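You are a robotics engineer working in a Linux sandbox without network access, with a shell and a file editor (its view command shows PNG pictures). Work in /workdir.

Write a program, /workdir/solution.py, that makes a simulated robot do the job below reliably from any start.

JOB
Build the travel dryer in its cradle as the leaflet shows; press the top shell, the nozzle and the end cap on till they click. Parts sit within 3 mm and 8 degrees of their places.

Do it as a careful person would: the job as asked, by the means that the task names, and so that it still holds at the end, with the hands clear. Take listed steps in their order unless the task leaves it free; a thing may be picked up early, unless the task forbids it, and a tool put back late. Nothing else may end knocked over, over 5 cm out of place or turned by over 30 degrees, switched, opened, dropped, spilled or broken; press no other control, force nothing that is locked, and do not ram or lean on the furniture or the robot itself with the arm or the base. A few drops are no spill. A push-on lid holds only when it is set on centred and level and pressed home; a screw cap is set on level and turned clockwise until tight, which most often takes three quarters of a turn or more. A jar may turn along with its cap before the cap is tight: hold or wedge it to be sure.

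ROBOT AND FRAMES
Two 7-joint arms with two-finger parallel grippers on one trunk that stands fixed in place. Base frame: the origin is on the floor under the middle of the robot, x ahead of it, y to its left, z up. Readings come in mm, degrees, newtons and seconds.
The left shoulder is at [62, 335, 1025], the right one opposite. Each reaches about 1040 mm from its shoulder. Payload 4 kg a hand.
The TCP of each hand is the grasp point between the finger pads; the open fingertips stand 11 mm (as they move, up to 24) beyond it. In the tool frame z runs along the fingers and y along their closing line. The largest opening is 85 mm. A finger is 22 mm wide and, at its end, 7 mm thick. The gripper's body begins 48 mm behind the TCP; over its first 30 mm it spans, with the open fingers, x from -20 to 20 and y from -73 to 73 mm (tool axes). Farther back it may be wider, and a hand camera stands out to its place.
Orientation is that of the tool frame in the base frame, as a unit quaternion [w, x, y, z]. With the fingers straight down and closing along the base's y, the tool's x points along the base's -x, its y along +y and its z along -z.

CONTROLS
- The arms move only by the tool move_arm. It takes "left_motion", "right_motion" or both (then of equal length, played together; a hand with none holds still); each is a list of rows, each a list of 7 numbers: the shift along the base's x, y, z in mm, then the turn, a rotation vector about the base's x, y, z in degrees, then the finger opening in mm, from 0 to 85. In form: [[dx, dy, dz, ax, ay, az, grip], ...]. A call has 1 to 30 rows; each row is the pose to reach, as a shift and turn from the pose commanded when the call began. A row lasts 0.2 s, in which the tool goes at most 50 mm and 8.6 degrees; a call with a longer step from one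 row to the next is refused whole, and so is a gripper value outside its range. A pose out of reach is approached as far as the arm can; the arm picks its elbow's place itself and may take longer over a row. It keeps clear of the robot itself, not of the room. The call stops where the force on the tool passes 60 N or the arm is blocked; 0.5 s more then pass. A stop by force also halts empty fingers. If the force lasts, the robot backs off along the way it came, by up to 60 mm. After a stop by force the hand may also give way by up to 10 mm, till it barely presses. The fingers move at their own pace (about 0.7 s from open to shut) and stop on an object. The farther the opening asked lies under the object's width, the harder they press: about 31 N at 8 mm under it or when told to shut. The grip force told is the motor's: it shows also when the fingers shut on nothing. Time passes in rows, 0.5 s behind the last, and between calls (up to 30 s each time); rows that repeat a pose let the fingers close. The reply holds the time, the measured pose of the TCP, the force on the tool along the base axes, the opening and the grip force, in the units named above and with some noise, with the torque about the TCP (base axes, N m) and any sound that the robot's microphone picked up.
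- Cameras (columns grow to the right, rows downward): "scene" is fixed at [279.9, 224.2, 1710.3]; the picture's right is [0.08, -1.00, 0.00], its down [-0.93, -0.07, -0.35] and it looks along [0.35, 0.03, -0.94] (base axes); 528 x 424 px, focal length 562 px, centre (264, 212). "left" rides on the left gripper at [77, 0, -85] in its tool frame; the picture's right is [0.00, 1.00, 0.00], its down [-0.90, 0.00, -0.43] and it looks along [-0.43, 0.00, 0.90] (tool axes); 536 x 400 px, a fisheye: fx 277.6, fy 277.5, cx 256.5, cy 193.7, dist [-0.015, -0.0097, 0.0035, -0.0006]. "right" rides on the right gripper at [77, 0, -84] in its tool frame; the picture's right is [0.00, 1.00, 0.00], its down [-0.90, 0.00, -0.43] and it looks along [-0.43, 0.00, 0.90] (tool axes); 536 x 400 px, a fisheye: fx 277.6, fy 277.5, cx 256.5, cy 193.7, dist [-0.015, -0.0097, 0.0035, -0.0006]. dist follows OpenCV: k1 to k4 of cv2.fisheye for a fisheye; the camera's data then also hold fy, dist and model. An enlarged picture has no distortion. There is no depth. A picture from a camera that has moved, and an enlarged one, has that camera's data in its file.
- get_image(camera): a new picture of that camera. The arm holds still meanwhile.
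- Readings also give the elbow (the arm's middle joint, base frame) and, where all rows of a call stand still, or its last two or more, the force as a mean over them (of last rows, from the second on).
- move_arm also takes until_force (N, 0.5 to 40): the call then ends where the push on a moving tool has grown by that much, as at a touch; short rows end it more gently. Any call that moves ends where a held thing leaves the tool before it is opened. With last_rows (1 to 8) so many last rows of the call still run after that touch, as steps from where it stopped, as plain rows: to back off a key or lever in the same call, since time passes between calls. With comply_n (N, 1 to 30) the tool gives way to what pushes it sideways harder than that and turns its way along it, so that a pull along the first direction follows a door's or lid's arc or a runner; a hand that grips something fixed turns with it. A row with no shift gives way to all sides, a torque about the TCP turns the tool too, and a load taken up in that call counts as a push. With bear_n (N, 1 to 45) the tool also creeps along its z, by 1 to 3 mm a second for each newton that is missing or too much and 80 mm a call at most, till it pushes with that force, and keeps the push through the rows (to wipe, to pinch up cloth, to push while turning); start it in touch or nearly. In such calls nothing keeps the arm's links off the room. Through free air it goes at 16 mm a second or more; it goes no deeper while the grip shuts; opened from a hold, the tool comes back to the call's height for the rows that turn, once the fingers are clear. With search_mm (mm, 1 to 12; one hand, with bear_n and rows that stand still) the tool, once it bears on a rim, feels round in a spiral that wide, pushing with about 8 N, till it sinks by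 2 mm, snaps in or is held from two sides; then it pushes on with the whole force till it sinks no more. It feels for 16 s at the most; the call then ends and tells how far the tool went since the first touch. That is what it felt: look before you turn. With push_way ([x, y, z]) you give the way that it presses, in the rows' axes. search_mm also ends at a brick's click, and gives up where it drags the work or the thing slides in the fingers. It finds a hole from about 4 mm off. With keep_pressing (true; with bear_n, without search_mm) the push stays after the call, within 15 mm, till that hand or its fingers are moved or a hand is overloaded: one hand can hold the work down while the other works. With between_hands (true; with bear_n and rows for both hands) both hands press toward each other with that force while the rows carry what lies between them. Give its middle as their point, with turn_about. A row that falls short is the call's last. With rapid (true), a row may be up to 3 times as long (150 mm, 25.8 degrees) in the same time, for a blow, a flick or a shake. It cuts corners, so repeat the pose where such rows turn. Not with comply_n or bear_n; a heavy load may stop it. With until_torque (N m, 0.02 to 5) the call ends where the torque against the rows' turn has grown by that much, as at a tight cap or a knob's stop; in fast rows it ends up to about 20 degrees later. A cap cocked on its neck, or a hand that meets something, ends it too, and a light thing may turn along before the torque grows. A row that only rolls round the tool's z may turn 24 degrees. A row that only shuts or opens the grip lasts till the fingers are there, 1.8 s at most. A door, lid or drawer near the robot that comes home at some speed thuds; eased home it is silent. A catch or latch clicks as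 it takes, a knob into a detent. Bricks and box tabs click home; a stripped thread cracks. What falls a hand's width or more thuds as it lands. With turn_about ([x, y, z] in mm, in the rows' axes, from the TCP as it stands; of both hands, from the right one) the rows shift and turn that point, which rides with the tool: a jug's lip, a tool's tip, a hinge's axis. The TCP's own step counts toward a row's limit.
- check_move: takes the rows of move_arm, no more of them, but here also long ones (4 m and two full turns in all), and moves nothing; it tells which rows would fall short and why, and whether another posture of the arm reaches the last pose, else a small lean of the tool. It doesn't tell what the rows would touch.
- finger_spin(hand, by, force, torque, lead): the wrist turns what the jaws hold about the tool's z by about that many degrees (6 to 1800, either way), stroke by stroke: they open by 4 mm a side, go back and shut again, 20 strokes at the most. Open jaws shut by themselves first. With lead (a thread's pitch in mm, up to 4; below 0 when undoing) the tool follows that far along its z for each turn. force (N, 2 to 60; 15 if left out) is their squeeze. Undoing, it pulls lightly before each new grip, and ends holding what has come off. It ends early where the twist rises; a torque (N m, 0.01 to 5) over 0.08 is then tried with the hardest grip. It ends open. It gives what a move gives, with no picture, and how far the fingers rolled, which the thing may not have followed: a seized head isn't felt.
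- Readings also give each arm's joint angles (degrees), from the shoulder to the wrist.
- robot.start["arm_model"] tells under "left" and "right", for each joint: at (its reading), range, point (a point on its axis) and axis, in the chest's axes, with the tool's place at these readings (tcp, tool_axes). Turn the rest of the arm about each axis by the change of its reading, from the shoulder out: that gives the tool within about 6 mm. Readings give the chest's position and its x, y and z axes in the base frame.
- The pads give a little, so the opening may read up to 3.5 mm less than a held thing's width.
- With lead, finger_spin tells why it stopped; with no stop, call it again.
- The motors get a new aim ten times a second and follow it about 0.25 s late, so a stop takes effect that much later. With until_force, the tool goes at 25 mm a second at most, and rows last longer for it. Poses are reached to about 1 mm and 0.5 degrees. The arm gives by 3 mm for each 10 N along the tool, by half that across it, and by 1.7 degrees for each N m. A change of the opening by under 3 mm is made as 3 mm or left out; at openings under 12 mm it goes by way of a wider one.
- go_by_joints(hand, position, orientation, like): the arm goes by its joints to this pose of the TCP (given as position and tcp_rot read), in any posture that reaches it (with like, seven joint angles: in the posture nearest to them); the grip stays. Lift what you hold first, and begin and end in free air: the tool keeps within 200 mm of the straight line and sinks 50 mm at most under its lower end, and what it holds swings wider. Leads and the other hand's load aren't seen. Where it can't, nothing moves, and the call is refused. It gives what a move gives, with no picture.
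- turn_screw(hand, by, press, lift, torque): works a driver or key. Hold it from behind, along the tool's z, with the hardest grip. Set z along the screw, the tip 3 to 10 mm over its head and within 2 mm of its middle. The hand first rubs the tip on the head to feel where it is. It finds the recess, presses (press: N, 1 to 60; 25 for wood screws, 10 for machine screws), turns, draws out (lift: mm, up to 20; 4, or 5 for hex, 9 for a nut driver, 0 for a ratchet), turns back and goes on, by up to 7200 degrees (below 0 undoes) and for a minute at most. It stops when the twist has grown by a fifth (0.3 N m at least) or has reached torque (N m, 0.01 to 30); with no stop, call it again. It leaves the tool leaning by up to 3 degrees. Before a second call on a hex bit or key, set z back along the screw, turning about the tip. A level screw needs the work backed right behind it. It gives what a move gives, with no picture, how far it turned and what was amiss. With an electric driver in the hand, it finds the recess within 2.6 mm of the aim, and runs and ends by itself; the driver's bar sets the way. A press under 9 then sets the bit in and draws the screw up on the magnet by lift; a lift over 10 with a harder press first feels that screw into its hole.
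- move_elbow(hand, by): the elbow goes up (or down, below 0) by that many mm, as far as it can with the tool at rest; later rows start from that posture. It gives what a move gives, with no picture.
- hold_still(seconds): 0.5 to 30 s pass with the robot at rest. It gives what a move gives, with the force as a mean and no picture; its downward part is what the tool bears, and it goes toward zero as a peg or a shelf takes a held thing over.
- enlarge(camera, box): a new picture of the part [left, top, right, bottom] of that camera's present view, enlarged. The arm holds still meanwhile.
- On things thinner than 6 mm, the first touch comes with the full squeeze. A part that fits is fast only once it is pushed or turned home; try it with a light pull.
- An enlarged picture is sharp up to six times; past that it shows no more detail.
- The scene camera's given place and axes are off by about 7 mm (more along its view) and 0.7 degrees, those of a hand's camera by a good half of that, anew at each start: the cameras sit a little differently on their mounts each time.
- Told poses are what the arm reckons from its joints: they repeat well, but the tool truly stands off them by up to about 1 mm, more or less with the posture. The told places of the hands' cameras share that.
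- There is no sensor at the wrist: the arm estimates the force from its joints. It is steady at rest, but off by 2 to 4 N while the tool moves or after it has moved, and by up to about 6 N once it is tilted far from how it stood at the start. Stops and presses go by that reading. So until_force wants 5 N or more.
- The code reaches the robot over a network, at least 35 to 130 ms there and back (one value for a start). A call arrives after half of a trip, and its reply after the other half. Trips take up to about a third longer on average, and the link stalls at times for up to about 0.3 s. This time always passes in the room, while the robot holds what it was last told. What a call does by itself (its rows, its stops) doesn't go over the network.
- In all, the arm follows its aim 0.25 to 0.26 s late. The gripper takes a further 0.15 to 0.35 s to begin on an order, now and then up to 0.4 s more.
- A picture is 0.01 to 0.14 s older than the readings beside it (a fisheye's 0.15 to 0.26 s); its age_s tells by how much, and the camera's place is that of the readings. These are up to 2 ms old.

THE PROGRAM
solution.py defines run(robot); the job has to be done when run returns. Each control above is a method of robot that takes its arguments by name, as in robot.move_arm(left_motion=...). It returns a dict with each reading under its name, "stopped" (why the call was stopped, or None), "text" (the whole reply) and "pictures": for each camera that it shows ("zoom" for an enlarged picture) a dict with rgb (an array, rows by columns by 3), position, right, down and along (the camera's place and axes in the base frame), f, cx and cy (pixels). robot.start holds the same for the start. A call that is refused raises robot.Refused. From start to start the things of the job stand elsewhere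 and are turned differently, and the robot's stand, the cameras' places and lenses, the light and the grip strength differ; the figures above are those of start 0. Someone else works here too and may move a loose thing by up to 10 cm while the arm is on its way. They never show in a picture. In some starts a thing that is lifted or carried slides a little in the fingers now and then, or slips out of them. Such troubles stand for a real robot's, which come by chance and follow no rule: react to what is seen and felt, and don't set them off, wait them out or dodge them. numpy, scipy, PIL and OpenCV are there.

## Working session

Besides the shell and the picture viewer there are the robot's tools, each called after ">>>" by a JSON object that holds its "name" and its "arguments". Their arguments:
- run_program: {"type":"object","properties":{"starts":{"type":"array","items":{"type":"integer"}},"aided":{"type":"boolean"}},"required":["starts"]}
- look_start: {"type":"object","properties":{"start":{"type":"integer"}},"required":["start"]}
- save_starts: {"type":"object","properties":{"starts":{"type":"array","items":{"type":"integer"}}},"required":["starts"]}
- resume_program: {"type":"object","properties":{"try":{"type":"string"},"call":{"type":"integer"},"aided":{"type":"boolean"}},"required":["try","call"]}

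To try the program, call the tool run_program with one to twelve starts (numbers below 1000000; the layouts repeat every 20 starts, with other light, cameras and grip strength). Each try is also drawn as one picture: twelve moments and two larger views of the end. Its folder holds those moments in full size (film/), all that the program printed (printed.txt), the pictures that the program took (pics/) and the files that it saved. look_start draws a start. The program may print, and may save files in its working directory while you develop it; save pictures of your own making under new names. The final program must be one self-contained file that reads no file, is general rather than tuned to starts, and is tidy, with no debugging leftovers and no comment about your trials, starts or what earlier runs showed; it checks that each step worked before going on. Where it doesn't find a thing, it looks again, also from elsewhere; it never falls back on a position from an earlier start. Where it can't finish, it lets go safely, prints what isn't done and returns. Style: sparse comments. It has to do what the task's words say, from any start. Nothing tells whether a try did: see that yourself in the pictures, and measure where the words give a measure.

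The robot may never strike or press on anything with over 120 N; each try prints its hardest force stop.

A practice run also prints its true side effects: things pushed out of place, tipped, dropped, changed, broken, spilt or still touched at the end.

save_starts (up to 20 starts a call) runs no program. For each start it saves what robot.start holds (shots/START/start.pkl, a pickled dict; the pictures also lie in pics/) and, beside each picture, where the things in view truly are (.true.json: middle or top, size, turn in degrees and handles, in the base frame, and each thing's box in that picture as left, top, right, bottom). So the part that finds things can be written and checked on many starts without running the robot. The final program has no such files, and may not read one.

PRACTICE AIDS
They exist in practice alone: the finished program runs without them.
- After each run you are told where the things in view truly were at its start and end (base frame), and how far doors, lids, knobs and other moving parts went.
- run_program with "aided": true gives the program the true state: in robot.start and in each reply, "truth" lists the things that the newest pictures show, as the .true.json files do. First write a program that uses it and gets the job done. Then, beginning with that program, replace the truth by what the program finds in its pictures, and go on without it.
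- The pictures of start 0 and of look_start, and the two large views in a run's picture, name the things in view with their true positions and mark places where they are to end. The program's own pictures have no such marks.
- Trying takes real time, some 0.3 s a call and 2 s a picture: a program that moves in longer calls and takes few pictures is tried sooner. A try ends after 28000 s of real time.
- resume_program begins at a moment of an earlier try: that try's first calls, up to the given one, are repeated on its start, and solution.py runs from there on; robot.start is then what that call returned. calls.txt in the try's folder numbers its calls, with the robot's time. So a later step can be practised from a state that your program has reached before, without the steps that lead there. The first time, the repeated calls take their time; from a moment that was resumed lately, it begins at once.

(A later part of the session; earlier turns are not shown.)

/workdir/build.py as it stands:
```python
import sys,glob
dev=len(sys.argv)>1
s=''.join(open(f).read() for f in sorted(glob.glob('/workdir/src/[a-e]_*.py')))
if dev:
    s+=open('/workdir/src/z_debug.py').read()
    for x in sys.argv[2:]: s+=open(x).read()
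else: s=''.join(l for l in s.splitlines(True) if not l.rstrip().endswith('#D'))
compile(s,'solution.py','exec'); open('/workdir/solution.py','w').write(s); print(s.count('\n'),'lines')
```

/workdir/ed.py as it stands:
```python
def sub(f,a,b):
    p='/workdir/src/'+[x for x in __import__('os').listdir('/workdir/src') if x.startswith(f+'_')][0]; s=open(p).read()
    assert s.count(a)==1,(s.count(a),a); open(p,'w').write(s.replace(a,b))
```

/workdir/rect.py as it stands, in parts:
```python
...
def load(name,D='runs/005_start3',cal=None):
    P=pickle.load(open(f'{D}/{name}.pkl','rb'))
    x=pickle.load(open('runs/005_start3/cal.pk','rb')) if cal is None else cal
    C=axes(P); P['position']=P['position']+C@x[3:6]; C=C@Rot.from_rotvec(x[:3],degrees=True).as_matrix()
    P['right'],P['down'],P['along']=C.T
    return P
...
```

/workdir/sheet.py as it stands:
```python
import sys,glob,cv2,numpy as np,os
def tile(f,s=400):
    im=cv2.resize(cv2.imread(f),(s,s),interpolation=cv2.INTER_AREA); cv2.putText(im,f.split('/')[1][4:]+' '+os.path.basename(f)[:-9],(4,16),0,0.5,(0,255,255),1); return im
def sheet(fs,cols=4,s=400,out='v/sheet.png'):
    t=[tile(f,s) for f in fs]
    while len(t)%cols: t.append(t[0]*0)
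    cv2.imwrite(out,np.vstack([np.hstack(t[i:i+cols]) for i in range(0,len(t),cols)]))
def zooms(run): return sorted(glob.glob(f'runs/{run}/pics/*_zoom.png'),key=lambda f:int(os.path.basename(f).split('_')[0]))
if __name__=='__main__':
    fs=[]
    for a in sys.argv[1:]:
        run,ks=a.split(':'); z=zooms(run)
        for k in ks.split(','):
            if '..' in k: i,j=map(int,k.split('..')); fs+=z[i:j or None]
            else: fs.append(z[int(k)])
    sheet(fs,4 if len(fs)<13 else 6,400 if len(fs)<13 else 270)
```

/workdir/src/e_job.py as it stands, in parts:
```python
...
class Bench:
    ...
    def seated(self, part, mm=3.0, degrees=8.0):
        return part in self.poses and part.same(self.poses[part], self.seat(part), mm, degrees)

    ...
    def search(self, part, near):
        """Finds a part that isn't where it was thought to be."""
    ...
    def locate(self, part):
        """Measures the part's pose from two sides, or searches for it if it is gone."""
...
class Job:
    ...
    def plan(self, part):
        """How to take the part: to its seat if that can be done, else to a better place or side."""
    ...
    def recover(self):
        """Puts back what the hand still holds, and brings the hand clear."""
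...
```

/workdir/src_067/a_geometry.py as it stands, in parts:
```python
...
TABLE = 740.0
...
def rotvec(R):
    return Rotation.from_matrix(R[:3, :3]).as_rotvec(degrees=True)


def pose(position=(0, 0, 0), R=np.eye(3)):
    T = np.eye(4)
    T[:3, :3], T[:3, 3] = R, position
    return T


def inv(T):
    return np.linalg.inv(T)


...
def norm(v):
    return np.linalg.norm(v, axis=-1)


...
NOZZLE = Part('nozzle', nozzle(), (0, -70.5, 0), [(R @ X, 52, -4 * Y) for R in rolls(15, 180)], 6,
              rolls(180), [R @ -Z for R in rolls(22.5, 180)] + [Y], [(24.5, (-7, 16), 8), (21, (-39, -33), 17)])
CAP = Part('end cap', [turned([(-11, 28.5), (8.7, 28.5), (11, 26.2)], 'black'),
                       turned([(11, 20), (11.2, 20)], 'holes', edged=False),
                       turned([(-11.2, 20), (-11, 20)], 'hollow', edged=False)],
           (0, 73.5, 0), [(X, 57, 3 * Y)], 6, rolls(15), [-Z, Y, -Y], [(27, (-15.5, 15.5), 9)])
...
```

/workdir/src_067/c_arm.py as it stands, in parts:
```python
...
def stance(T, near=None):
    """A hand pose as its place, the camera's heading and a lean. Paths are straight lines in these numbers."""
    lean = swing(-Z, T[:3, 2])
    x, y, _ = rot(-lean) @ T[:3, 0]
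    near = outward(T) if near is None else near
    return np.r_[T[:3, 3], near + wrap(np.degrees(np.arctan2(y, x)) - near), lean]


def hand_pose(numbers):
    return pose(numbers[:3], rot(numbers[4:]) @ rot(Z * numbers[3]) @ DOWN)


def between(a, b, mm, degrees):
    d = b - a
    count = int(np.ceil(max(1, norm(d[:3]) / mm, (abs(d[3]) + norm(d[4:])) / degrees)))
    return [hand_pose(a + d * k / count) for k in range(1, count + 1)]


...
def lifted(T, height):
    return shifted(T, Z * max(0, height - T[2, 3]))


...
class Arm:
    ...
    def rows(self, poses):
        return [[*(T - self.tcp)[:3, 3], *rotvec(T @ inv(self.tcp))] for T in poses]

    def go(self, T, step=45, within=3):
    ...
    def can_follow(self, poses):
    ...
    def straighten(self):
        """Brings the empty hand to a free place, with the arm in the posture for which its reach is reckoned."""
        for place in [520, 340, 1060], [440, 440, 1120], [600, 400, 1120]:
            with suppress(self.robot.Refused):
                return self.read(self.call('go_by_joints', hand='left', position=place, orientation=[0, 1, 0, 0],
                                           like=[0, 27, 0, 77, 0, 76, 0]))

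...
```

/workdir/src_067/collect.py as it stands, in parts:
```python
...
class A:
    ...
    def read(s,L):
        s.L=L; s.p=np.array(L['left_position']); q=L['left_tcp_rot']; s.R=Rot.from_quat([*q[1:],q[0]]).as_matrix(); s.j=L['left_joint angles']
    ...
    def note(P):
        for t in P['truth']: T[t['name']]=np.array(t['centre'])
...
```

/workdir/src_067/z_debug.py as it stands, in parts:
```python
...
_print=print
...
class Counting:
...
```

```bash
cd /workdir && python3 sheet.py 068_start642:57..66 068_start641:56..59; sed -n '340,372p' runs/068_start642/calls.txt | awk '{printf "%s:%s%s ", $1,$2,substr($4,1,1)}'; echo; sed -n '372,490p' runs/068_start642/calls.txt | awk '{printf "%s:%s%s ", $1,$2,substr($4,1,1)}'; cat src/d_plan.py
```

```text
340:497.1e 341:498.2c 342:499.4m 343:500.4m 344:501.4m 345:503.6m 346:505.7m 347:505.8e 348:507.1m 349:509.8m 350:509.9e 351:511.2m 352:512.2m 353:513.8m 354:514.6m 355:515.4m 356:516.2m 357:517.0m 358:518.3m 359:519.1m 360:519.9m 361:520.8m 362:521.6m 363:522.4m 364:523.2m 365:524.0m 366:524.8m 367:525.6m 368:526.4m 369:527.2m 370:528.0m 371:528.8m 372:529.6m 
372:529.6m 373:530.4m 374:531.4m 375:532.4m 376:533.2m 377:534.0m 378:534.8m 379:535.5m 380:536.3m 381:537.1m 382:537.9m 383:538.8m 384:539.6m 385:540.4m 386:541.2m 387:542.0m 388:542.8m 389:543.6m 390:544.4m 391:545.2m 392:546.0m 393:546.8m 394:547.5m 395:548.3m 396:549.3m 397:550.3m 398:551.1m 399:551.9m 400:552.7m 401:553.5m 402:554.5m 403:556.1m 404:557.3m 405:560.5m 406:561.5m 407:563.2m 408:566.6m 409:568.0m 410:569.2m 411:570.3m 412:572.1m 413:575.5m 414:576.7m 415:578.2m 416:579.2m 417:580.4m 418:581.4m 419:583.0m 420:586.4m 421:587.8m 422:589.2m 423:590.2m 424:591.2m 425:594.4m 426:595.5m 427:596.5m 428:597.5m 429:599.9m 430:601.5m 431:601.6e 432:602.6m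 433:603.4m 434:604.1m 435:605.0m 436:605.8m 437:606.6m 438:607.4m 439:608.1m 440:608.9m 441:609.7m 442:610.5m 443:611.3m 444:612.1m 445:612.9m 446:613.9m 447:615.1m 448:615.9m 449:616.8m 450:617.6m 451:618.4m 452:619.2m 453:620.2m 454:621.2m 455:622.2m 456:623.2m 457:624.0m 458:624.8m 459:625.6m 460:626.4m 461:627.2m 462:628.3m 463:630.0m 464:631.4m 465:632.9m 466:637.7m 467:639.2m 468:640.4m 469:641.4m 470:642.4m 471:644.4m 472:646.2m 473:646.3e 474:648.1m 475:649.1m 476:650.3m 477:651.5m 478:652.5m 479:653.5m 480:655.7m 481:657.5m 482:657.6e 483:659.5m 484:660.5m 485:661.6m 486:662.8m 487:664.8m 488:666.9m 489:666.9e 490:668.8m 

# ---------------------------------------------------------------- planning

PLAY = 8            # how much wider than a part the fingers come down round it
STANDOFF = 65       # how far short of a grasp the hand stops for a last look

# The hand's pose in the part's frame, and the width between its pads.
Grasp = namedtuple('Grasp', 'hand width')
# The part's pose at the start and the end; it has no end if it is to be seated.
Plan = namedtuple('Plan', 'grasp start end')


@cache
def hand_points(opening):
    points = []
    for box in gripper(opening):
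        spacing = 5 + max(0, -max(box[2])) / 5
        grid = corners(*(np.linspace(a, b, int(abs(b - a) / spacing) + 2) for a, b in box))
        points.append(grid[(grid[:, :, None] == np.array(box)).any((1, 2))])
    return np.vstack(points)


def grasp(line, way, width, middle, depth, side=0):
    x = np.cross(line, way)
    return Grasp(pose(middle + way * (depth - fingertip(width)) + side * x, np.column_stack([x, line, way])), width)


def open_hand(T, held, back=0):
    return at(backed(T @ held.hand, back), hand_points(min(85, round(held.width) + PLAY)))


def over_table(T, held):
    return open_hand(T, held)[:, 2].min() > TABLE + 0.5


def leeway(T, held, things, most=4):
    """How near the hand comes to these things on its way into this grasp of a part at T."""
    return min(clearance(open_hand(T, held, back), things, most) for back in (0, 20, 45))


def pinches(T, held, things):
    """Whether the fingers would shut on one of these things as well."""
    return clearance(at(T @ held.hand, hand_points(round(held.width) - 2)), things) < -0.5


def strain(T, held, things):
    """How awkward it is for the hand to come to this grasp of a part at T; infinite if it can't."""
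    hand = T @ held.hand
    path = hand, backed(hand, STANDOFF), shifted(hand, 60 * Z)
    if hand[2, 2] > -0.45 or not over_table(T, held) or not all(map(in_reach, path)):
        return np.inf
    room, numbers = leeway(T, held, things), stance(hand)
    return np.inf if room < 0.3 else 4 - room + norm(numbers[4:]) / 10 + abs(numbers[3] - outward(hand)) / 200


@cache
def seating_grasps(part):
    return [grasp(sign * line, rot(line * pitch) @ -Z, width, middle, part.depth - abs(pitch) / 6)
            for line, width, middle in part.jaws if line @ part.jaws[0][0] > 0.999
            for sign in (1, -1) for pitch in (0, 6, -6)]


def seating_plans(part, T, seat, things):
    """Grasps in which the part can go from T straight to its seat, each with its cost."""
    found = []
    for held in seating_grasps(part):
        hand = seat @ held.hand
        # An end piece is held with the camera on its far side, from where the shell is seen too.
        if part in (NOZZLE, CAP) and held.hand[1, 0] * part.seat[1] < 0 or not in_reach(shifted(hand, 45 * Z)):
            continue
        for R in part.alike:
            start = T @ pose(R=R)
            if start[2, 2] > 0.75 and (cost := strain(start, held, [*things, (part.shape, T)])) < np.inf:
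                off_centre = abs(held.hand[0, 3] - part.jaws[0][2][0]) * part.big
                found.append((cost + norm(stance(hand)[4:]) / 10 + off_centre / 20, Plan(held, start, None)))
    return found


def once(vectors):
    return list({tuple(v.round(2) + 0.0): v for v in vectors}.values())


@cache
def all_grips(part):
    """Every closing line and way in, with the width, the middle and the rank of that way to hold it."""
    grips = {}
    for rank, (line, width, middle) in enumerate(part.jaws):
        first = unit(np.cross(line, Y if abs(line[1]) < 0.9 else X))
        for R, sign in itertools.product(part.alike, (1, -1)):
            grips.setdefault(tuple((sign * R @ line).round(2) + 0.0), [
                (sign * R @ line, R @ rot(line * angle) @ first, width, R @ middle, min(rank, 2))
                for angle in np.arange(0, 360, 7.5)])
    return sum(grips.values(), [])


def in_rack(part, down):
    return part.racked and abs(down[1]) < 0.5


def lying(part, down, home):
    """A pose of the part on this side; a round one on its rim stands in its rack."""
    if not in_rack(part, down):
        return part.resting(down, 0, O)
    return pose(home[:3, 3], rot(Z * yaw_of(home)) @ rot(Y * np.degrees(np.arctan2(down[0], -down[2]))))


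def turnings(part, T, home):
    """Grasps in which the part can be put down on some side, those that help the most first."""
    proper = np.array([R @ -Z for R in part.alike])
    downs = [down for down in once(R @ d for R in part.alike for d in part.downs) if not in_rack(part, down)]
    downs += [R @ -Z for R in rolls(15)] * part.racked
    sides = [(down, lying(part, down, home), np.degrees(np.arccos(min(1, (proper @ down).max())))) for down in downs]
    offsets = np.array([(6, 0), (6, 5), (6, -5), *itertools.product((3, 0.7, -1.5), (0, 7, -7)), (0.7, 10), (0.7, -10)])
    cover = np.minimum(offsets[:, 0], 11 - abs(offsets[:, 1]))
    found = []
    for line, way, width, middle, rank in all_grips(part):
        if T[2, :3] @ way > -0.45:
            continue
        across = np.cross(line, way)
        tips = middle + offsets @ [way, across]

        def tip_heights(U):
            return at(U, tips)[:, 2] - 11 * abs(U[2, :3] @ across) - (width / 2 + 7) * abs(U[2, :3] @ line) - TABLE

        for down, end, amiss in sides:
            if way @ down < 0.45 or abs(line @ down) > 0.51:
                continue
            lean = 2 + T[2, :3] @ way - way @ down + abs(line @ down) + abs(T[2, :3] @ line)
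            for k in np.nonzero(np.minimum(tip_heights(T), tip_heights(end)) > 0.8)[0]:
                cost = amiss / 5 + 4 * lean + rank / 2 - min(cover[k], 5) / 2 + abs(offsets[k, 1]) / 20
                found.append((cost, (line, way, width, middle, *offsets[k]), down, amiss))
    for _, grip, down, amiss in sorted(found, key=lambda entry: entry[0]):
        yield grasp(*grip), down, amiss


def moving_plans(part, T, seat, things, spots, home):
    """Ways to put the part down where and how it is better to get at."""
    def fits(U, held, things):
        return strain(U, held, things) < 8 + 9 * part.racked

    @cache
    def ends(down):
        if in_rack(part, down):
            poses = [lying(part, down, home @ pose(R=rot(Z * yaw))) for yaw in (0, 180) if not (yaw and part is NOZZLE)]
        else:
            poses = [part.resting(np.array(down), yaw, spot) for spot in spots for yaw in range(0, 360, 30)]
        return sorted(poses, key=lambda end: norm(end[:2, 3] - T[:2, 3]) + norm(rotvec(end @ inv(T))) / 2)

    @cache
    def sequels(down, amiss):
        """Grasps that would turn it further from this side, and in which it can be put down again."""
        start, found = lying(part, np.array(down), home), []
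        for held, side, left in turnings(part, start, home):
            if (len(found) < 6 and left < amiss - 1
                    and over_table(start, held) and over_table(lying(part, side, home), held)
                    and leeway(start, held, [(part.shape, start)]) > 0.3
                    and (not in_rack(part, side) or any(fits(end, held, things) for end in ends(tuple(side))))):
                found.append(held)
        return found

    @cache
    def leads_on(down, k, amiss):
        end = ends(down)[k]
        foreign = [thing for thing in things if not (in_rack(part, down) and thing[1] is home)]
        if clearance(at(end, part.cloud), foreign) < 2:
            return False
        margin = 0 if in_rack(part, down) else 8
        if amiss > 1:
            options = [(end, held) for held in sequels(down, amiss)]
        else:
            options = [(plan.start, plan.grasp) for cost, plan in seating_plans(part, end, seat, things)
                       if cost < 1.5 + 9 * part.racked]
        return any(fits(U, held, things) and leeway(U, held, things, 9) > margin for U, held in options)

    tried = Counter()
    for held, down, amiss in turnings(part, T, home):
        down = tuple(down)
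        if tried[down] < 15 and strain(T, held, [*things, (part.shape, T)]) < np.inf and not pinches(T, held, things):
            tried[down] += not in_rack(part, down)
            for k, end in enumerate(ends(down)):
                if fits(end, held, []) and leads_on(down, k, amiss) and fits(end, held, things):
                    yield Plan(held, T, end)
                    break


def drag_plans(part, T, things):
    """Hand poses with the closed fingertips on the part, each with a shift that draws it to where it has more room."""
    cloud, middle = at(T, part.cloud), at(T, part.middle)

    def gain(shift):
        return clearance(cloud + shift, things, 30) - max(0, norm((middle + shift - SHOULDER)[:2]) - 660) / 3

    ways, room = [rot(Z * angle) @ X for angle in range(0, 360, 20)], min(0, clearance(cloud, things)) - 1
    leans = [O] + [rot(Z * angle) @ X * lean for lean in (15, 30, 45, 60) for angle in range(0, 360, 45)]
    ways = [way for way in ways if all(clearance(cloud + mm * way, things) > room for mm in (8, 16, 24, 32, 40))]
    for way in sorted(ways, key=lambda way: -gain(40 * way)):
        ahead = ((cloud - middle) @ way).max()
        for lean, share, heading in itertools.product(leans, (0, 0.6), (0, 45, -45, 90, -90, 135, -135)):
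            line = middle + share * ahead * way + np.outer(np.arange(-30, 60, 0.5), Z)
            inside = np.min([solid.distance(at(inv(T), line)) for solid in part.shape], 0) < 2
            if not inside.any():
                continue
            hand = backed(hand_pose(np.r_[line[inside][-1] - 2 * Z, heading, lean]), fingertip(0))
            path = [hand, backed(hand, 15), backed(hand, 40), shifted(hand, 20 * way), shifted(hand, 40 * way)]
            if all(in_reach(U) and clearance(at(U, hand_points(0)), things) > 1 for U in path):
                yield hand, 40 * way
                break


def carrying_height(start, end, points, things):
    """The lowest height of the TCP at which these points of the tool frame pass clear from start to end."""
    lowest = max(start[2, 3] + 15, end[2, 3])
    for height in lowest + np.arange(0, 150, 8):
        a, b = stance(lifted(start, height)), stance(lifted(end, height))
        clouds = (at(T, points) for T in [hand_pose(a), *between(a, b, 15, 8)])
        if all(cloud[:, 2].min() > TABLE + 14 and clearance(cloud, things, 7) >= 7 for cloud in clouds):
            return height
    return lowest + 80
```

View /workdir/v/sheet.png

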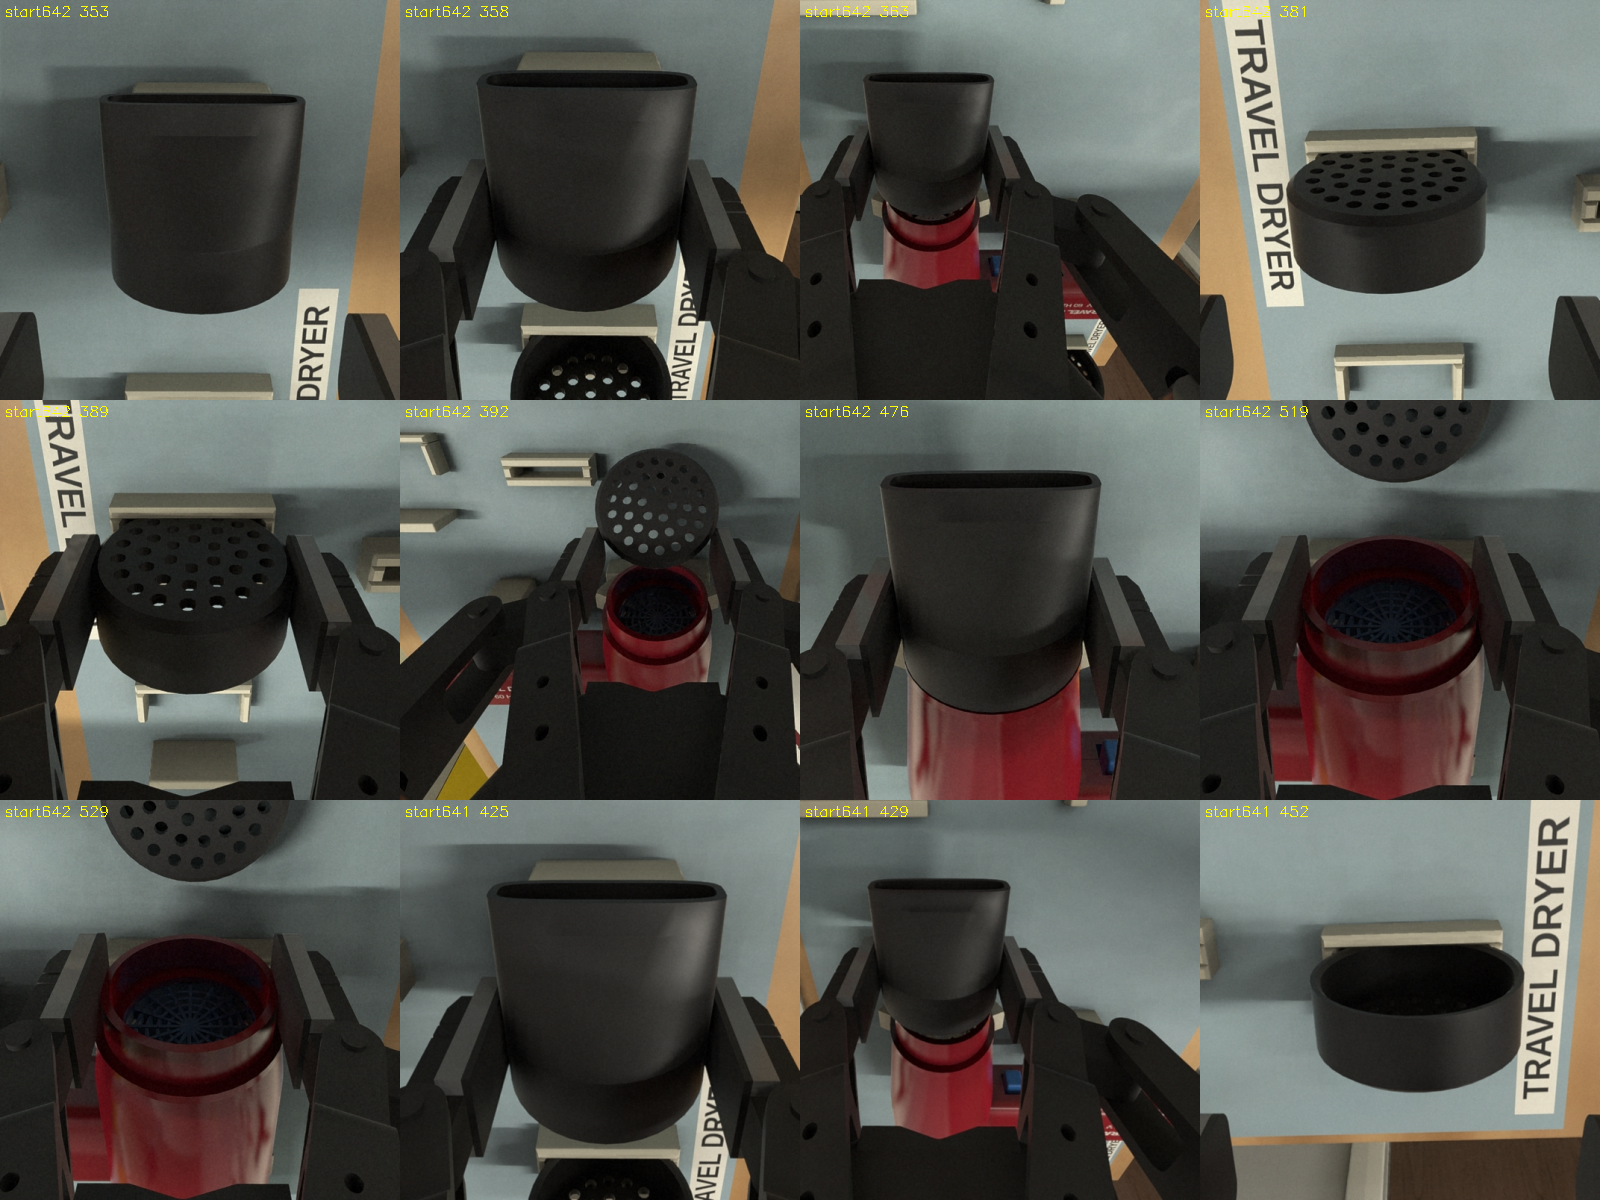

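View /workdir/runs/068_start641/film.png

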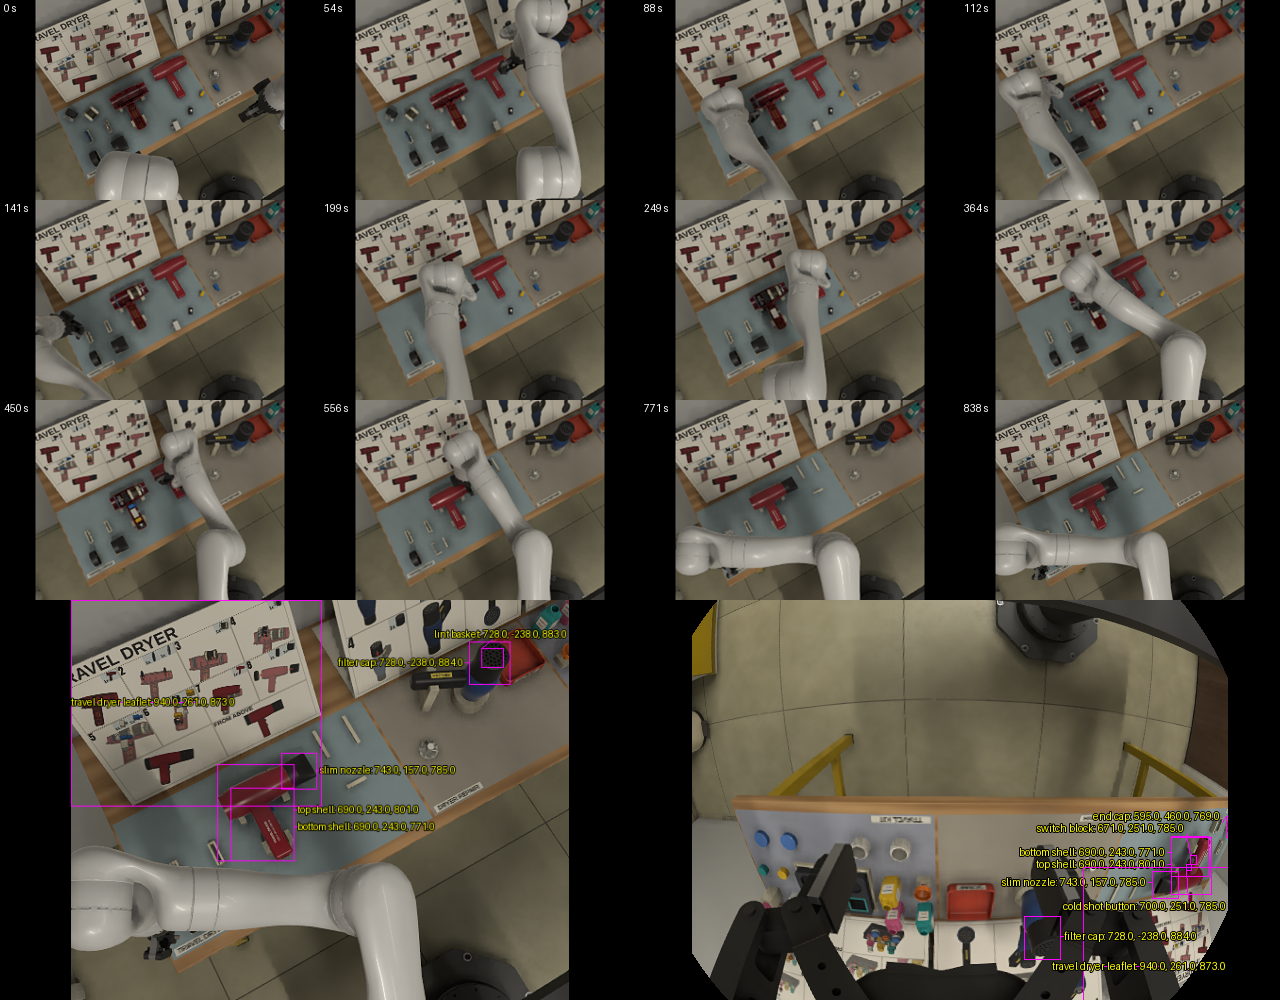

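```bash
cd /workdir && grep -n " enlarge" runs/068_start641/calls.txt | sed -n '56,61p'; cat > x7.py <<'EOF'

def run(robot):
    S=pickle.load(open('/workdir/shots/641/start.pkl','rb')); now=robot.hold_still(seconds=.5)
    robot=Counting(robot); robot.start=S; job=Job(robot); arm=job.arm; arm.read(now)
    _print(arm.joints, arm.stance.round(0), now['left_elbow'])
    _print(S['arm_model']['left'])
    arm.grip=65
    T=hand_pose(np.r_[595,462,848,90,O])
    _print(arm.can_follow([T]))
    arm.go(lifted(arm.tcp,865))
    for i in range(3):
        poses=between(arm.stance,stance(lifted(T,865)),45,8)
        r=robot.move_arm(left_motion=[[*map(float,row),65] for row in arm.rows(poses[:20])]); arm.read(r)
        _print(len(poses),arm.joints,arm.stance.round(0),r['text'][:400])
EOF
python3 build.py dev x7.py
```

```text
377:377 535.9 s enlarge
384:384 544.0 s enlarge
388:388 550.2 s enlarge
410:410 568.4 s enlarge
430:430 588.8 s enlarge
466:466 623.8 s enlarge
1823 lines
```

>>> {"name": "resume_program", "arguments": {"try": "068_start641", "call": 410}}

```text
start 641: the program ran to its end; ended at 577 s after 6 calls; force stops 0; side effects: none; picture: runs/070_start641/film.png
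truly, at the start (base frame, mm): heater middle [756.0, 403.0, 760.0], turned -159.0 degrees; fan motor middle [790.0, 475.0, 760.0], turned -79.0 degrees; mouth grille middle [682.0, 370.0, 761.0], turned 0.0 degrees; intake screen middle [682.0, 450.0, 764.0], turned 0.0 degrees; cold shot button middle [615.0, -80.0, 750.0], turned -176.0 degrees; switch block middle [559.0, 145.0, 750.0], turned 84.0 degrees; capacitor middle [620.0, -14.0, 750.0], turned -62.0 degrees; cord inlet middle [583.0, 61.0, 750.0], turned 150.0 degrees; top shell middle [730.0, 48.0, 763.0], turned -90.0 degrees; slim nozzle middle [596.0, 360.0, 766.0], turned 90.0 degrees; end cap middle [595.0, 461.0, 769.0], turned 180.0 degrees; new fan middle [668.0, -103.0, 752.0], turned -90.0 degrees; filter cap middle [728.0, -238.0, 884.0], turned -25.0 degrees; lint basket middle [728.0, -238.0, 883.0], turned -90.0 degrees; blow-dryer body middle [749.0, -192.0, 813.0], turned -25.0 degrees; bottom shell middle [690.0, 243.0, 771.0], turned -90.0 degrees
truly, at the end (base frame, mm): heater middle [743.0, 221.0, 786.0], turned 70.0 degrees; fan motor middle [743.0, 269.0, 786.0], turned 91.0 degrees; mouth grille middle [743.0, 190.0, 786.0], turned 3.0 degrees; intake screen middle [743.0, 297.0, 786.0], turned 12.0 degrees; cold shot button middle [700.0, 251.0, 785.0], turned -90.0 degrees; switch block middle [671.0, 251.0, 785.0], turned -90.0 degrees; capacitor middle [641.0, 257.0, 785.0], turned 90.0 degrees; cord inlet middle [618.0, 257.0, 785.0], turned -90.0 degrees; top shell middle [690.0, 243.0, 801.0], turned -90.0 degrees; slim nozzle middle [743.0, 157.0, 785.0], turned 38.0 degrees; end cap middle [595.0, 461.0, 769.0], turned 180.0 degrees; bottom shell middle [690.0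, 243.0, 771.0], turned -90.0 degrees; travel dryer leaflet middle [940.0, 261.0, 873.0], turned -91.0 degrees; filter cap middle [728.0, -238.0, 884.0], turned -25.0 degrees; lint basket middle [728.0, -238.0, 883.0], turned -90.0 degrees
[21.9, 72.8, 91.2, 81.0, 106.9, -93.7, -28.3] [598. 461. 848. -92.   0.  -0.   0.] [438.9, 190.1, 1142.9]
{'at': [-49.24, 32.32, -86.92, 86.67, 32.27, 91.1, 143.58], 'range': [[-175.0, 175.0], [-126.0, 126.0], [-175.0, 175.0], [2.0, 145.0], [-175.0, 175.0], [-117.0, 117.0], [-175.0, 175.0]], 'point': [[60.0, 330.0, -128.4], [55.9, 333.5, 0.0], [124.6, 422.9, 177.8], [194.7, 503.8, 359.0], [359.3, 375.9, 366.6], [444.4, 312.9, 368.8], [444.5, 312.6, 201.3]], 'axis': [[0.0, 0.0, -1.0], [-0.7574, 0.653, 0.0], [0.3491, 0.405, 0.8451], [0.5103, 0.6742, -0.5339], [0.8049, -0.593, 0.0204], [0.5932, 0.8051, -0.0002], [0.0009, -0.0009, -1.0]], 'slides': [False, False, False, False, False, False, False], 'tcp': [444.6, 312.5, 59.3], 'tool_axes': [[-1.0, -0.0006, -0.0009], [-0.0006, 1.0, -0.0009], [0.0009, -0.0009, -1.0]]}
True
23 [19.7, 85.6, 113.7, 80.9, 90.9, -113.7, -175.3] [595. 460. 864.  58.   0.   0.  -0.] clock: 575.3
left_position: [595.0, 460.0, 864.0]
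left_tcp_rot: [-0.003, 0.876, 0.482, 0.001]
left_wrist_force: [1.0, -0.4, 0.8]
left_wrist_torque: [-0.22, 0.48, 0.19]
left_grip_width: 65.2
left_gripper_force: 0.0
left_joint angles: [19.7, 85.6, 113.7, 80.9, 90.9, -113.7, -175.3]
left_elbow: [460.0, 202.0, 1051.1]
left hand out of reach, approached as far as the arm can: row 20 (row 20: joint 7 at
5 [19.7, 85.6, 113.7, 80.9, 90.9, -113.7, -175.1] [595. 460. 864.  57.   0.  -0.   0.] clock: 576.1
left_position: [595.0, 460.1, 864.3]
left_tcp_rot: [-0.002, 0.877, 0.481, 0.002]
left_wrist_force: [1.1, -0.1, 0.7]
left_wrist_torque: [-0.23, 0.47, 0.19]
left_grip_width: 65.2
left_gripper_force: 0.0
left_joint angles: [19.7, 85.6, 113.7, 80.9, 90.9, -113.7, -175.1]
left_elbow: [460.0, 202.0, 1051.1]
left hand out of reach, approached as far as the arm can: row 1 (row 1: joint 7 at i
5 [19.7, 85.6, 113.7, 80.9, 90.9, -113.7, -175.1] [595. 460. 864.  57.   0.  -0.   0.] clock: 576.9
left_position: [595.0, 460.1, 864.3]
left_tcp_rot: [-0.002, 0.877, 0.481, 0.002]
left_wrist_force: [1.2, -0.1, 0.7]
left_wrist_torque: [-0.23, 0.48, 0.2]
left_grip_width: 65.2
left_gripper_force: 0.1
left_joint angles: [19.7, 85.6, 113.7, 80.9, 90.9, -113.7, -175.1]
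left_elbow: [460.0, 202.0, 1051.1]
left hand out of reach, approached as far as the arm can: row 1 (row 1: joint 7 at it
```

```bash
cd /workdir && cp final_067.py solution.py; cat runs/069*/printed.txt; cat runs/069*/log.txt
```

```text
cat: 'runs/069*/printed.txt': No such file or directory
cat: 'runs/069*/log.txt': No such file or directory
```

```bash
cd /workdir && python3 - <<'EOF'
from ed import sub
sub('c','''        self.robot, self.grip, self.sounds = robot, 85.0, []
''','''        self.robot, self.grip, self.holding, self.sounds = robot, 85.0, 0.0, []
''')
sub('c','''        self.joints = reply['left_joint angles']
''','''        self.joints = np.array(reply['left_joint angles'])
''')
sub('c','''    def play(self, rows, **options):
''','''    @property
    def twisted(self):
        """Whether the shoulder, the elbow or the wrist has swung round."""
        return (abs(self.joints[[0, 2, 4]]) > [100, 45, 80]).any() or (self.joints[[1, 5]] < 0).any()

    def play(self, rows, **options):
''')
sub('c','''        if 'left the tool' in (reply['stopped'] or ''):
            raise''','''        # A part that falls while the arm is at rest stops no call; the fingers just close.
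        if 'left the tool' in (reply['stopped'] or '') or self.opening < self.holding - 4:
            self.holding = 0.0
            raise''')
sub('c','''            if len(poses) <= 20 and norm(self.tcp[:3, 3] - T[:3, 3]) < within:
                return
''','''            left = inv(self.tcp) @ T
            if len(poses) <= 20 and max(norm(left[:3, 3]), norm(rotvec(left)) / 2) < within:
                return
''')
sub('c','''        self.grip = np.clip(opening, 0, 85)
''','''        self.grip, self.holding = np.clip(opening, 0, 85), 0.0
''')
sub('c','''        for place in [520, 340, 1060], [440, 440, 1120], [600, 400, 1120]:
''','''        places = [520, 340, 1060], [440, 440, 1120], [600, 400, 1120]
        if self.tcp[2, 3] < TABLE + 250:
            self.go(lifted(self.tcp, TABLE + 125), 25, 25)
            self.go(pose(places[0], self.tcp[:3, :3]), 45, np.inf)
        for place in places:
''')
sub('e','''        self.taken_from = part, plan.start, arm.tcp
        del''','''        self.taken_from, arm.holding = (part, plan.start, arm.tcp), arm.opening
        del''')
sub('e','''        if abs(arm.joints[0]) > 100 or arm.joints[1] < 0:
            arm.go(lifted(arm.tcp, TABLE + 250), 45, 100)
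            arm.straighten()
''','')
sub('e','''            bench.search(part, self.last_seen.get(part))
''','''            bench.search(part, self.last_seen.get(part))
        elif part in (NOZZLE, CAP) and bench.seated(part, 11, 12) and self.missed:
            bench.locate(part)
''')
sub('e','''                if troubled:
                    troubled = False
                    self.recover()
''','''                note('joints', self.arm.joints, self.arm.stance[3:]) #D
                if troubled or self.arm.twisted:
                    troubled = False
                    self.recover()
                    self.arm.straighten()
''')
EOF
python3 build.py dev
```

```text
1822 lines
```

>>> {"name": "run_program", "arguments": {"starts": [641,642,646,637], "aided": true}}

```text
start 641: the program ran to its end; ended at 397 s after 298 calls; force stops 0; side effects: none; picture: runs/071_start641/film.png
truly, at the start (base frame, mm): heater middle [756.0, 403.0, 760.0], turned -159.0 degrees; fan motor middle [790.0, 475.0, 760.0], turned -79.0 degrees; mouth grille middle [682.0, 370.0, 761.0], turned 0.0 degrees; intake screen middle [682.0, 450.0, 764.0], turned 0.0 degrees; cold shot button middle [615.0, -80.0, 750.0], turned -176.0 degrees; switch block middle [559.0, 145.0, 750.0], turned 84.0 degrees; capacitor middle [620.0, -14.0, 750.0], turned -62.0 degrees; cord inlet middle [583.0, 61.0, 750.0], turned 150.0 degrees; top shell middle [730.0, 48.0, 763.0], turned -90.0 degrees; slim nozzle middle [596.0, 360.0, 766.0], turned 90.0 degrees; end cap middle [595.0, 461.0, 769.0], turned 180.0 degrees; new fan middle [668.0, -103.0, 752.0], turned -90.0 degrees; filter cap middle [728.0, -238.0, 884.0], turned -25.0 degrees; lint basket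 middle [728.0, -238.0, 883.0], turned -90.0 degrees; blow-dryer body middle [749.0, -192.0, 813.0], turned -25.0 degrees; bottom shell middle [690.0, 243.0, 771.0], turned -90.0 degrees
truly, at the end (base frame, mm): heater middle [743.0, 221.0, 786.0], turned -91.0 degrees; fan motor middle [743.0, 268.0, 786.0], turned -97.0 degrees; mouth grille middle [743.0, 189.0, 786.0], turned 0.0 degrees; intake screen middle [743.0, 297.0, 786.0], turned 9.0 degrees; cold shot button middle [700.0, 250.0, 785.0], turned -90.0 degrees; switch block middle [671.0, 251.0, 785.0], turned -90.0 degrees; capacitor middle [642.0, 257.0, 785.0], turned -90.0 degrees; cord inlet middle [618.0, 257.0, 785.0], turned -90.0 degrees; top shell middle [690.0, 242.0, 801.0], turned -90.0 degrees; slim nozzle middle [743.0, 156.0, 786.0], turned -176.0 degrees; end cap middle [743.0, 316.0, 786.0], turned 179.0 degrees; bottom shell middle [690.0, 242.0, 771.0], turned -90.0 degrees; travel dryer leaflet middle [940.0, 261.0, 873.0], turned -91.0 degrees; filter cap middle [728.0, -238.0, 884.0], turned -25.0 degrees; lint basket middle [728.0, -238.0, 883.0], turned -90.0 degrees; new fan middle [668.0, -103.0, 752.0], turned -90.0 degrees

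start 642: the program ran to its end; ended at 451 s after 322 calls; force stops 0; side effects: none; picture: runs/071_start642/film.png
truly, at the start (base frame, mm): heater middle [757.0, 365.0, 760.0], turned 176.0 degrees; fan motor middle [825.0, 482.0, 760.0], turned -107.0 degrees; mouth grille middle [682.0, 370.0, 761.0], turned 0.0 degrees; intake screen middle [682.0, 450.0, 764.0], turned 0.0 degrees; cold shot button middle [579.0, -29.0, 750.0], turned -77.0 degrees; switch block middle [570.0, 87.0, 750.0], turned 125.0 degrees; capacitor middle [554.0, 234.0, 750.0], turned 53.0 degrees; cord inlet middle [818.0, 235.0, 750.0], turned -66.0 degrees; top shell middle [731.0, 69.0, 763.0], turned -86.0 degrees; slim nozzle middle [596.0, 360.0, 766.0], turned 90.0 degrees; end cap middle [595.0, 461.0, 769.0], turned 180.0 degrees; new fan middle [668.0, -103.0, 752.0], turned -90.0 degrees
truly, at the end (base frame, mm): heater middle [743.0, 221.0, 786.0], turned -114.0 degrees; fan motor middle [743.0, 268.0, 786.0], turned -98.0 degrees; mouth grille middle [743.0, 190.0, 786.0], turned -23.0 degrees; intake screen middle [743.0, 297.0, 786.0], turned -5.0 degrees; cold shot button middle [700.0, 250.0, 785.0], turned -90.0 degrees; switch block middle [671.0, 250.0, 785.0], turned -91.0 degrees; capacitor middle [642.0, 256.0, 785.0], turned 90.0 degrees; cord inlet middle [619.0, 257.0, 785.0], turned -90.0 degrees; top shell middle [690.0, 243.0, 801.0], turned -90.0 degrees; slim nozzle middle [743.0, 156.0, 786.0], turned 42.0 degrees; end cap middle [743.0, 316.0, 786.0], turned 179.0 degrees; bottom shell middle [690.0, 243.0, 771.0], turned -90.0 degrees; travel dryer leaflet middle [943.0, 224.0, 873.0], turned -90.0 degrees; filter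 cap middle [728.0, -238.0, 884.0], turned -25.0 degrees

start 646: the program ran to its end; ended at 448 s after 341 calls; force stops 0; side effects: none; picture: runs/071_start646/film.png
truly, at the start (base frame, mm): heater middle [776.0, 420.0, 760.0], turned -174.0 degrees; fan motor middle [789.0, 495.0, 760.0], turned -135.0 degrees; mouth grille middle [682.0, 420.0, 761.0], turned 0.0 degrees; intake screen middle [682.0, 500.0, 764.0], turned 0.0 degrees; cold shot button middle [562.0, 160.0, 750.0], turned 40.0 degrees; switch block middle [552.0, 91.0, 750.0], turned 113.0 degrees; capacitor middle [604.0, 107.0, 750.0], turned -20.0 degrees; cord inlet middle [605.0, 37.0, 750.0], turned 83.0 degrees; top shell middle [730.0, 98.0, 763.0], turned -90.0 degrees; slim nozzle middle [596.0, 410.0, 766.0], turned 90.0 degrees; end cap middle [595.0, 511.0, 769.0], turned 180.0 degrees; filter cap middle [728.0, -188.0, 884.0], turned -25.0 degrees; lint basket middle [728.0, -188.0, 883.0], turned -90.0 degrees; new fan middle [668.0, -53.0, 752.0], turned -90.0 degrees
truly, at the end (base frame, mm): heater middle [743.0, 271.0, 786.0], turned -90.0 degrees; fan motor middle [743.0, 318.0, 786.0], turned -87.0 degrees; mouth grille middle [743.0, 239.0, 786.0], turned 0.0 degrees; intake screen middle [743.0, 346.0, 786.0], turned 2.0 degrees; cold shot button middle [700.0, 299.0, 785.0], turned -90.0 degrees; switch block middle [671.0, 300.0, 785.0], turned -90.0 degrees; capacitor middle [642.0, 306.0, 785.0], turned -90.0 degrees; cord inlet middle [618.0, 306.0, 785.0], turned -90.0 degrees; top shell middle [690.0, 292.0, 801.0], turned -90.0 degrees; slim nozzle middle [743.0, 206.0, 785.0], turned 14.0 degrees; end cap middle [743.0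, 366.0, 786.0], turned 179.0 degrees; bottom shell middle [690.0, 292.0, 771.0], turned -90.0 degrees; travel dryer leaflet middle [938.0, 335.0, 873.0], turned -92.0 degrees; new fan middle [668.0, -53.0, 752.0], turned -90.0 degrees; little funnel middle [703.0, -416.0, 762.0], turned -90.0 degrees

start 637: the program ran to its end; ended at 424 s after 319 calls; force stops 0; side effects: none; picture: runs/071_start637/film.png
truly, at the start (base frame, mm): heater middle [776.0, 407.0, 760.0], turned -174.0 degrees; fan motor middle [748.0, 514.0, 760.0], turned -109.0 degrees; mouth grille middle [682.0, 420.0, 761.0], turned 0.0 degrees; intake screen middle [682.0, 500.0, 764.0], turned 0.0 degrees; cold shot button middle [576.0, 315.0, 750.0], turned -89.0 degrees; switch block middle [569.0, 230.0, 750.0], turned 105.0 degrees; capacitor middle [717.0, 448.0, 750.0], turned 174.0 degrees; cord inlet middle [558.0, 94.0, 750.0], turned -162.0 degrees; top shell middle [677.0, 88.0, 761.0], turned -89.0 degrees; slim nozzle middle [596.0, 410.0, 766.0], turned 90.0 degrees; end cap middle [595.0, 511.0, 769.0], turned 180.0 degrees; new fan middle [668.0, -53.0, 752.0], turned -90.0 degrees; filter cap middle [728.0, -188.0, 884.0], turned -25.0 degrees; bottom shell middle [690.0, 293.0, 771.0], turned -90.0 degrees; blow-dryer body middle [750.0, -142.0, 813.0], turned -25.0 degrees
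truly, at the end (base frame, mm): heater middle [743.0, 271.0, 786.0], turned -84.0 degrees; fan motor middle [743.0, 318.0, 786.0], turned -94.0 degrees; mouth grille middle [743.0, 239.0, 786.0], turned -175.0 degrees; intake screen middle [743.0, 347.0, 786.0], turned 178.0 degrees; cold shot button middle [700.0, 300.0, 785.0], turned -90.0 degrees; switch block middle [672.0, 300.0, 785.0], turned -90.0 degrees; capacitor middle [642.0, 306.0, 785.0], turned 90.0 degrees; cord inlet middle [619.0, 307.0, 785.0], turned -90.0 degrees; top shell middle [690.0, 293.0, 801.0], turned -90.0 degrees; slim nozzle middle [743.0, 206.0, 786.0], turned 158.0 degrees; end cap middle [743.0, 366.0, 786.0], turned 178.0 degrees; bottom shell middle [690.0, 293.0, 771.0], turned -90.0 degrees; travel dryer leaflet middle [933.0, 302.0, 873.0], turned -88.0 degrees; little funnel middle [703.0, -416.0, 762.0], turned -90.0 degrees; new fan middle [668.0, -53.0, 752.0], turned -90.0 degrees
```

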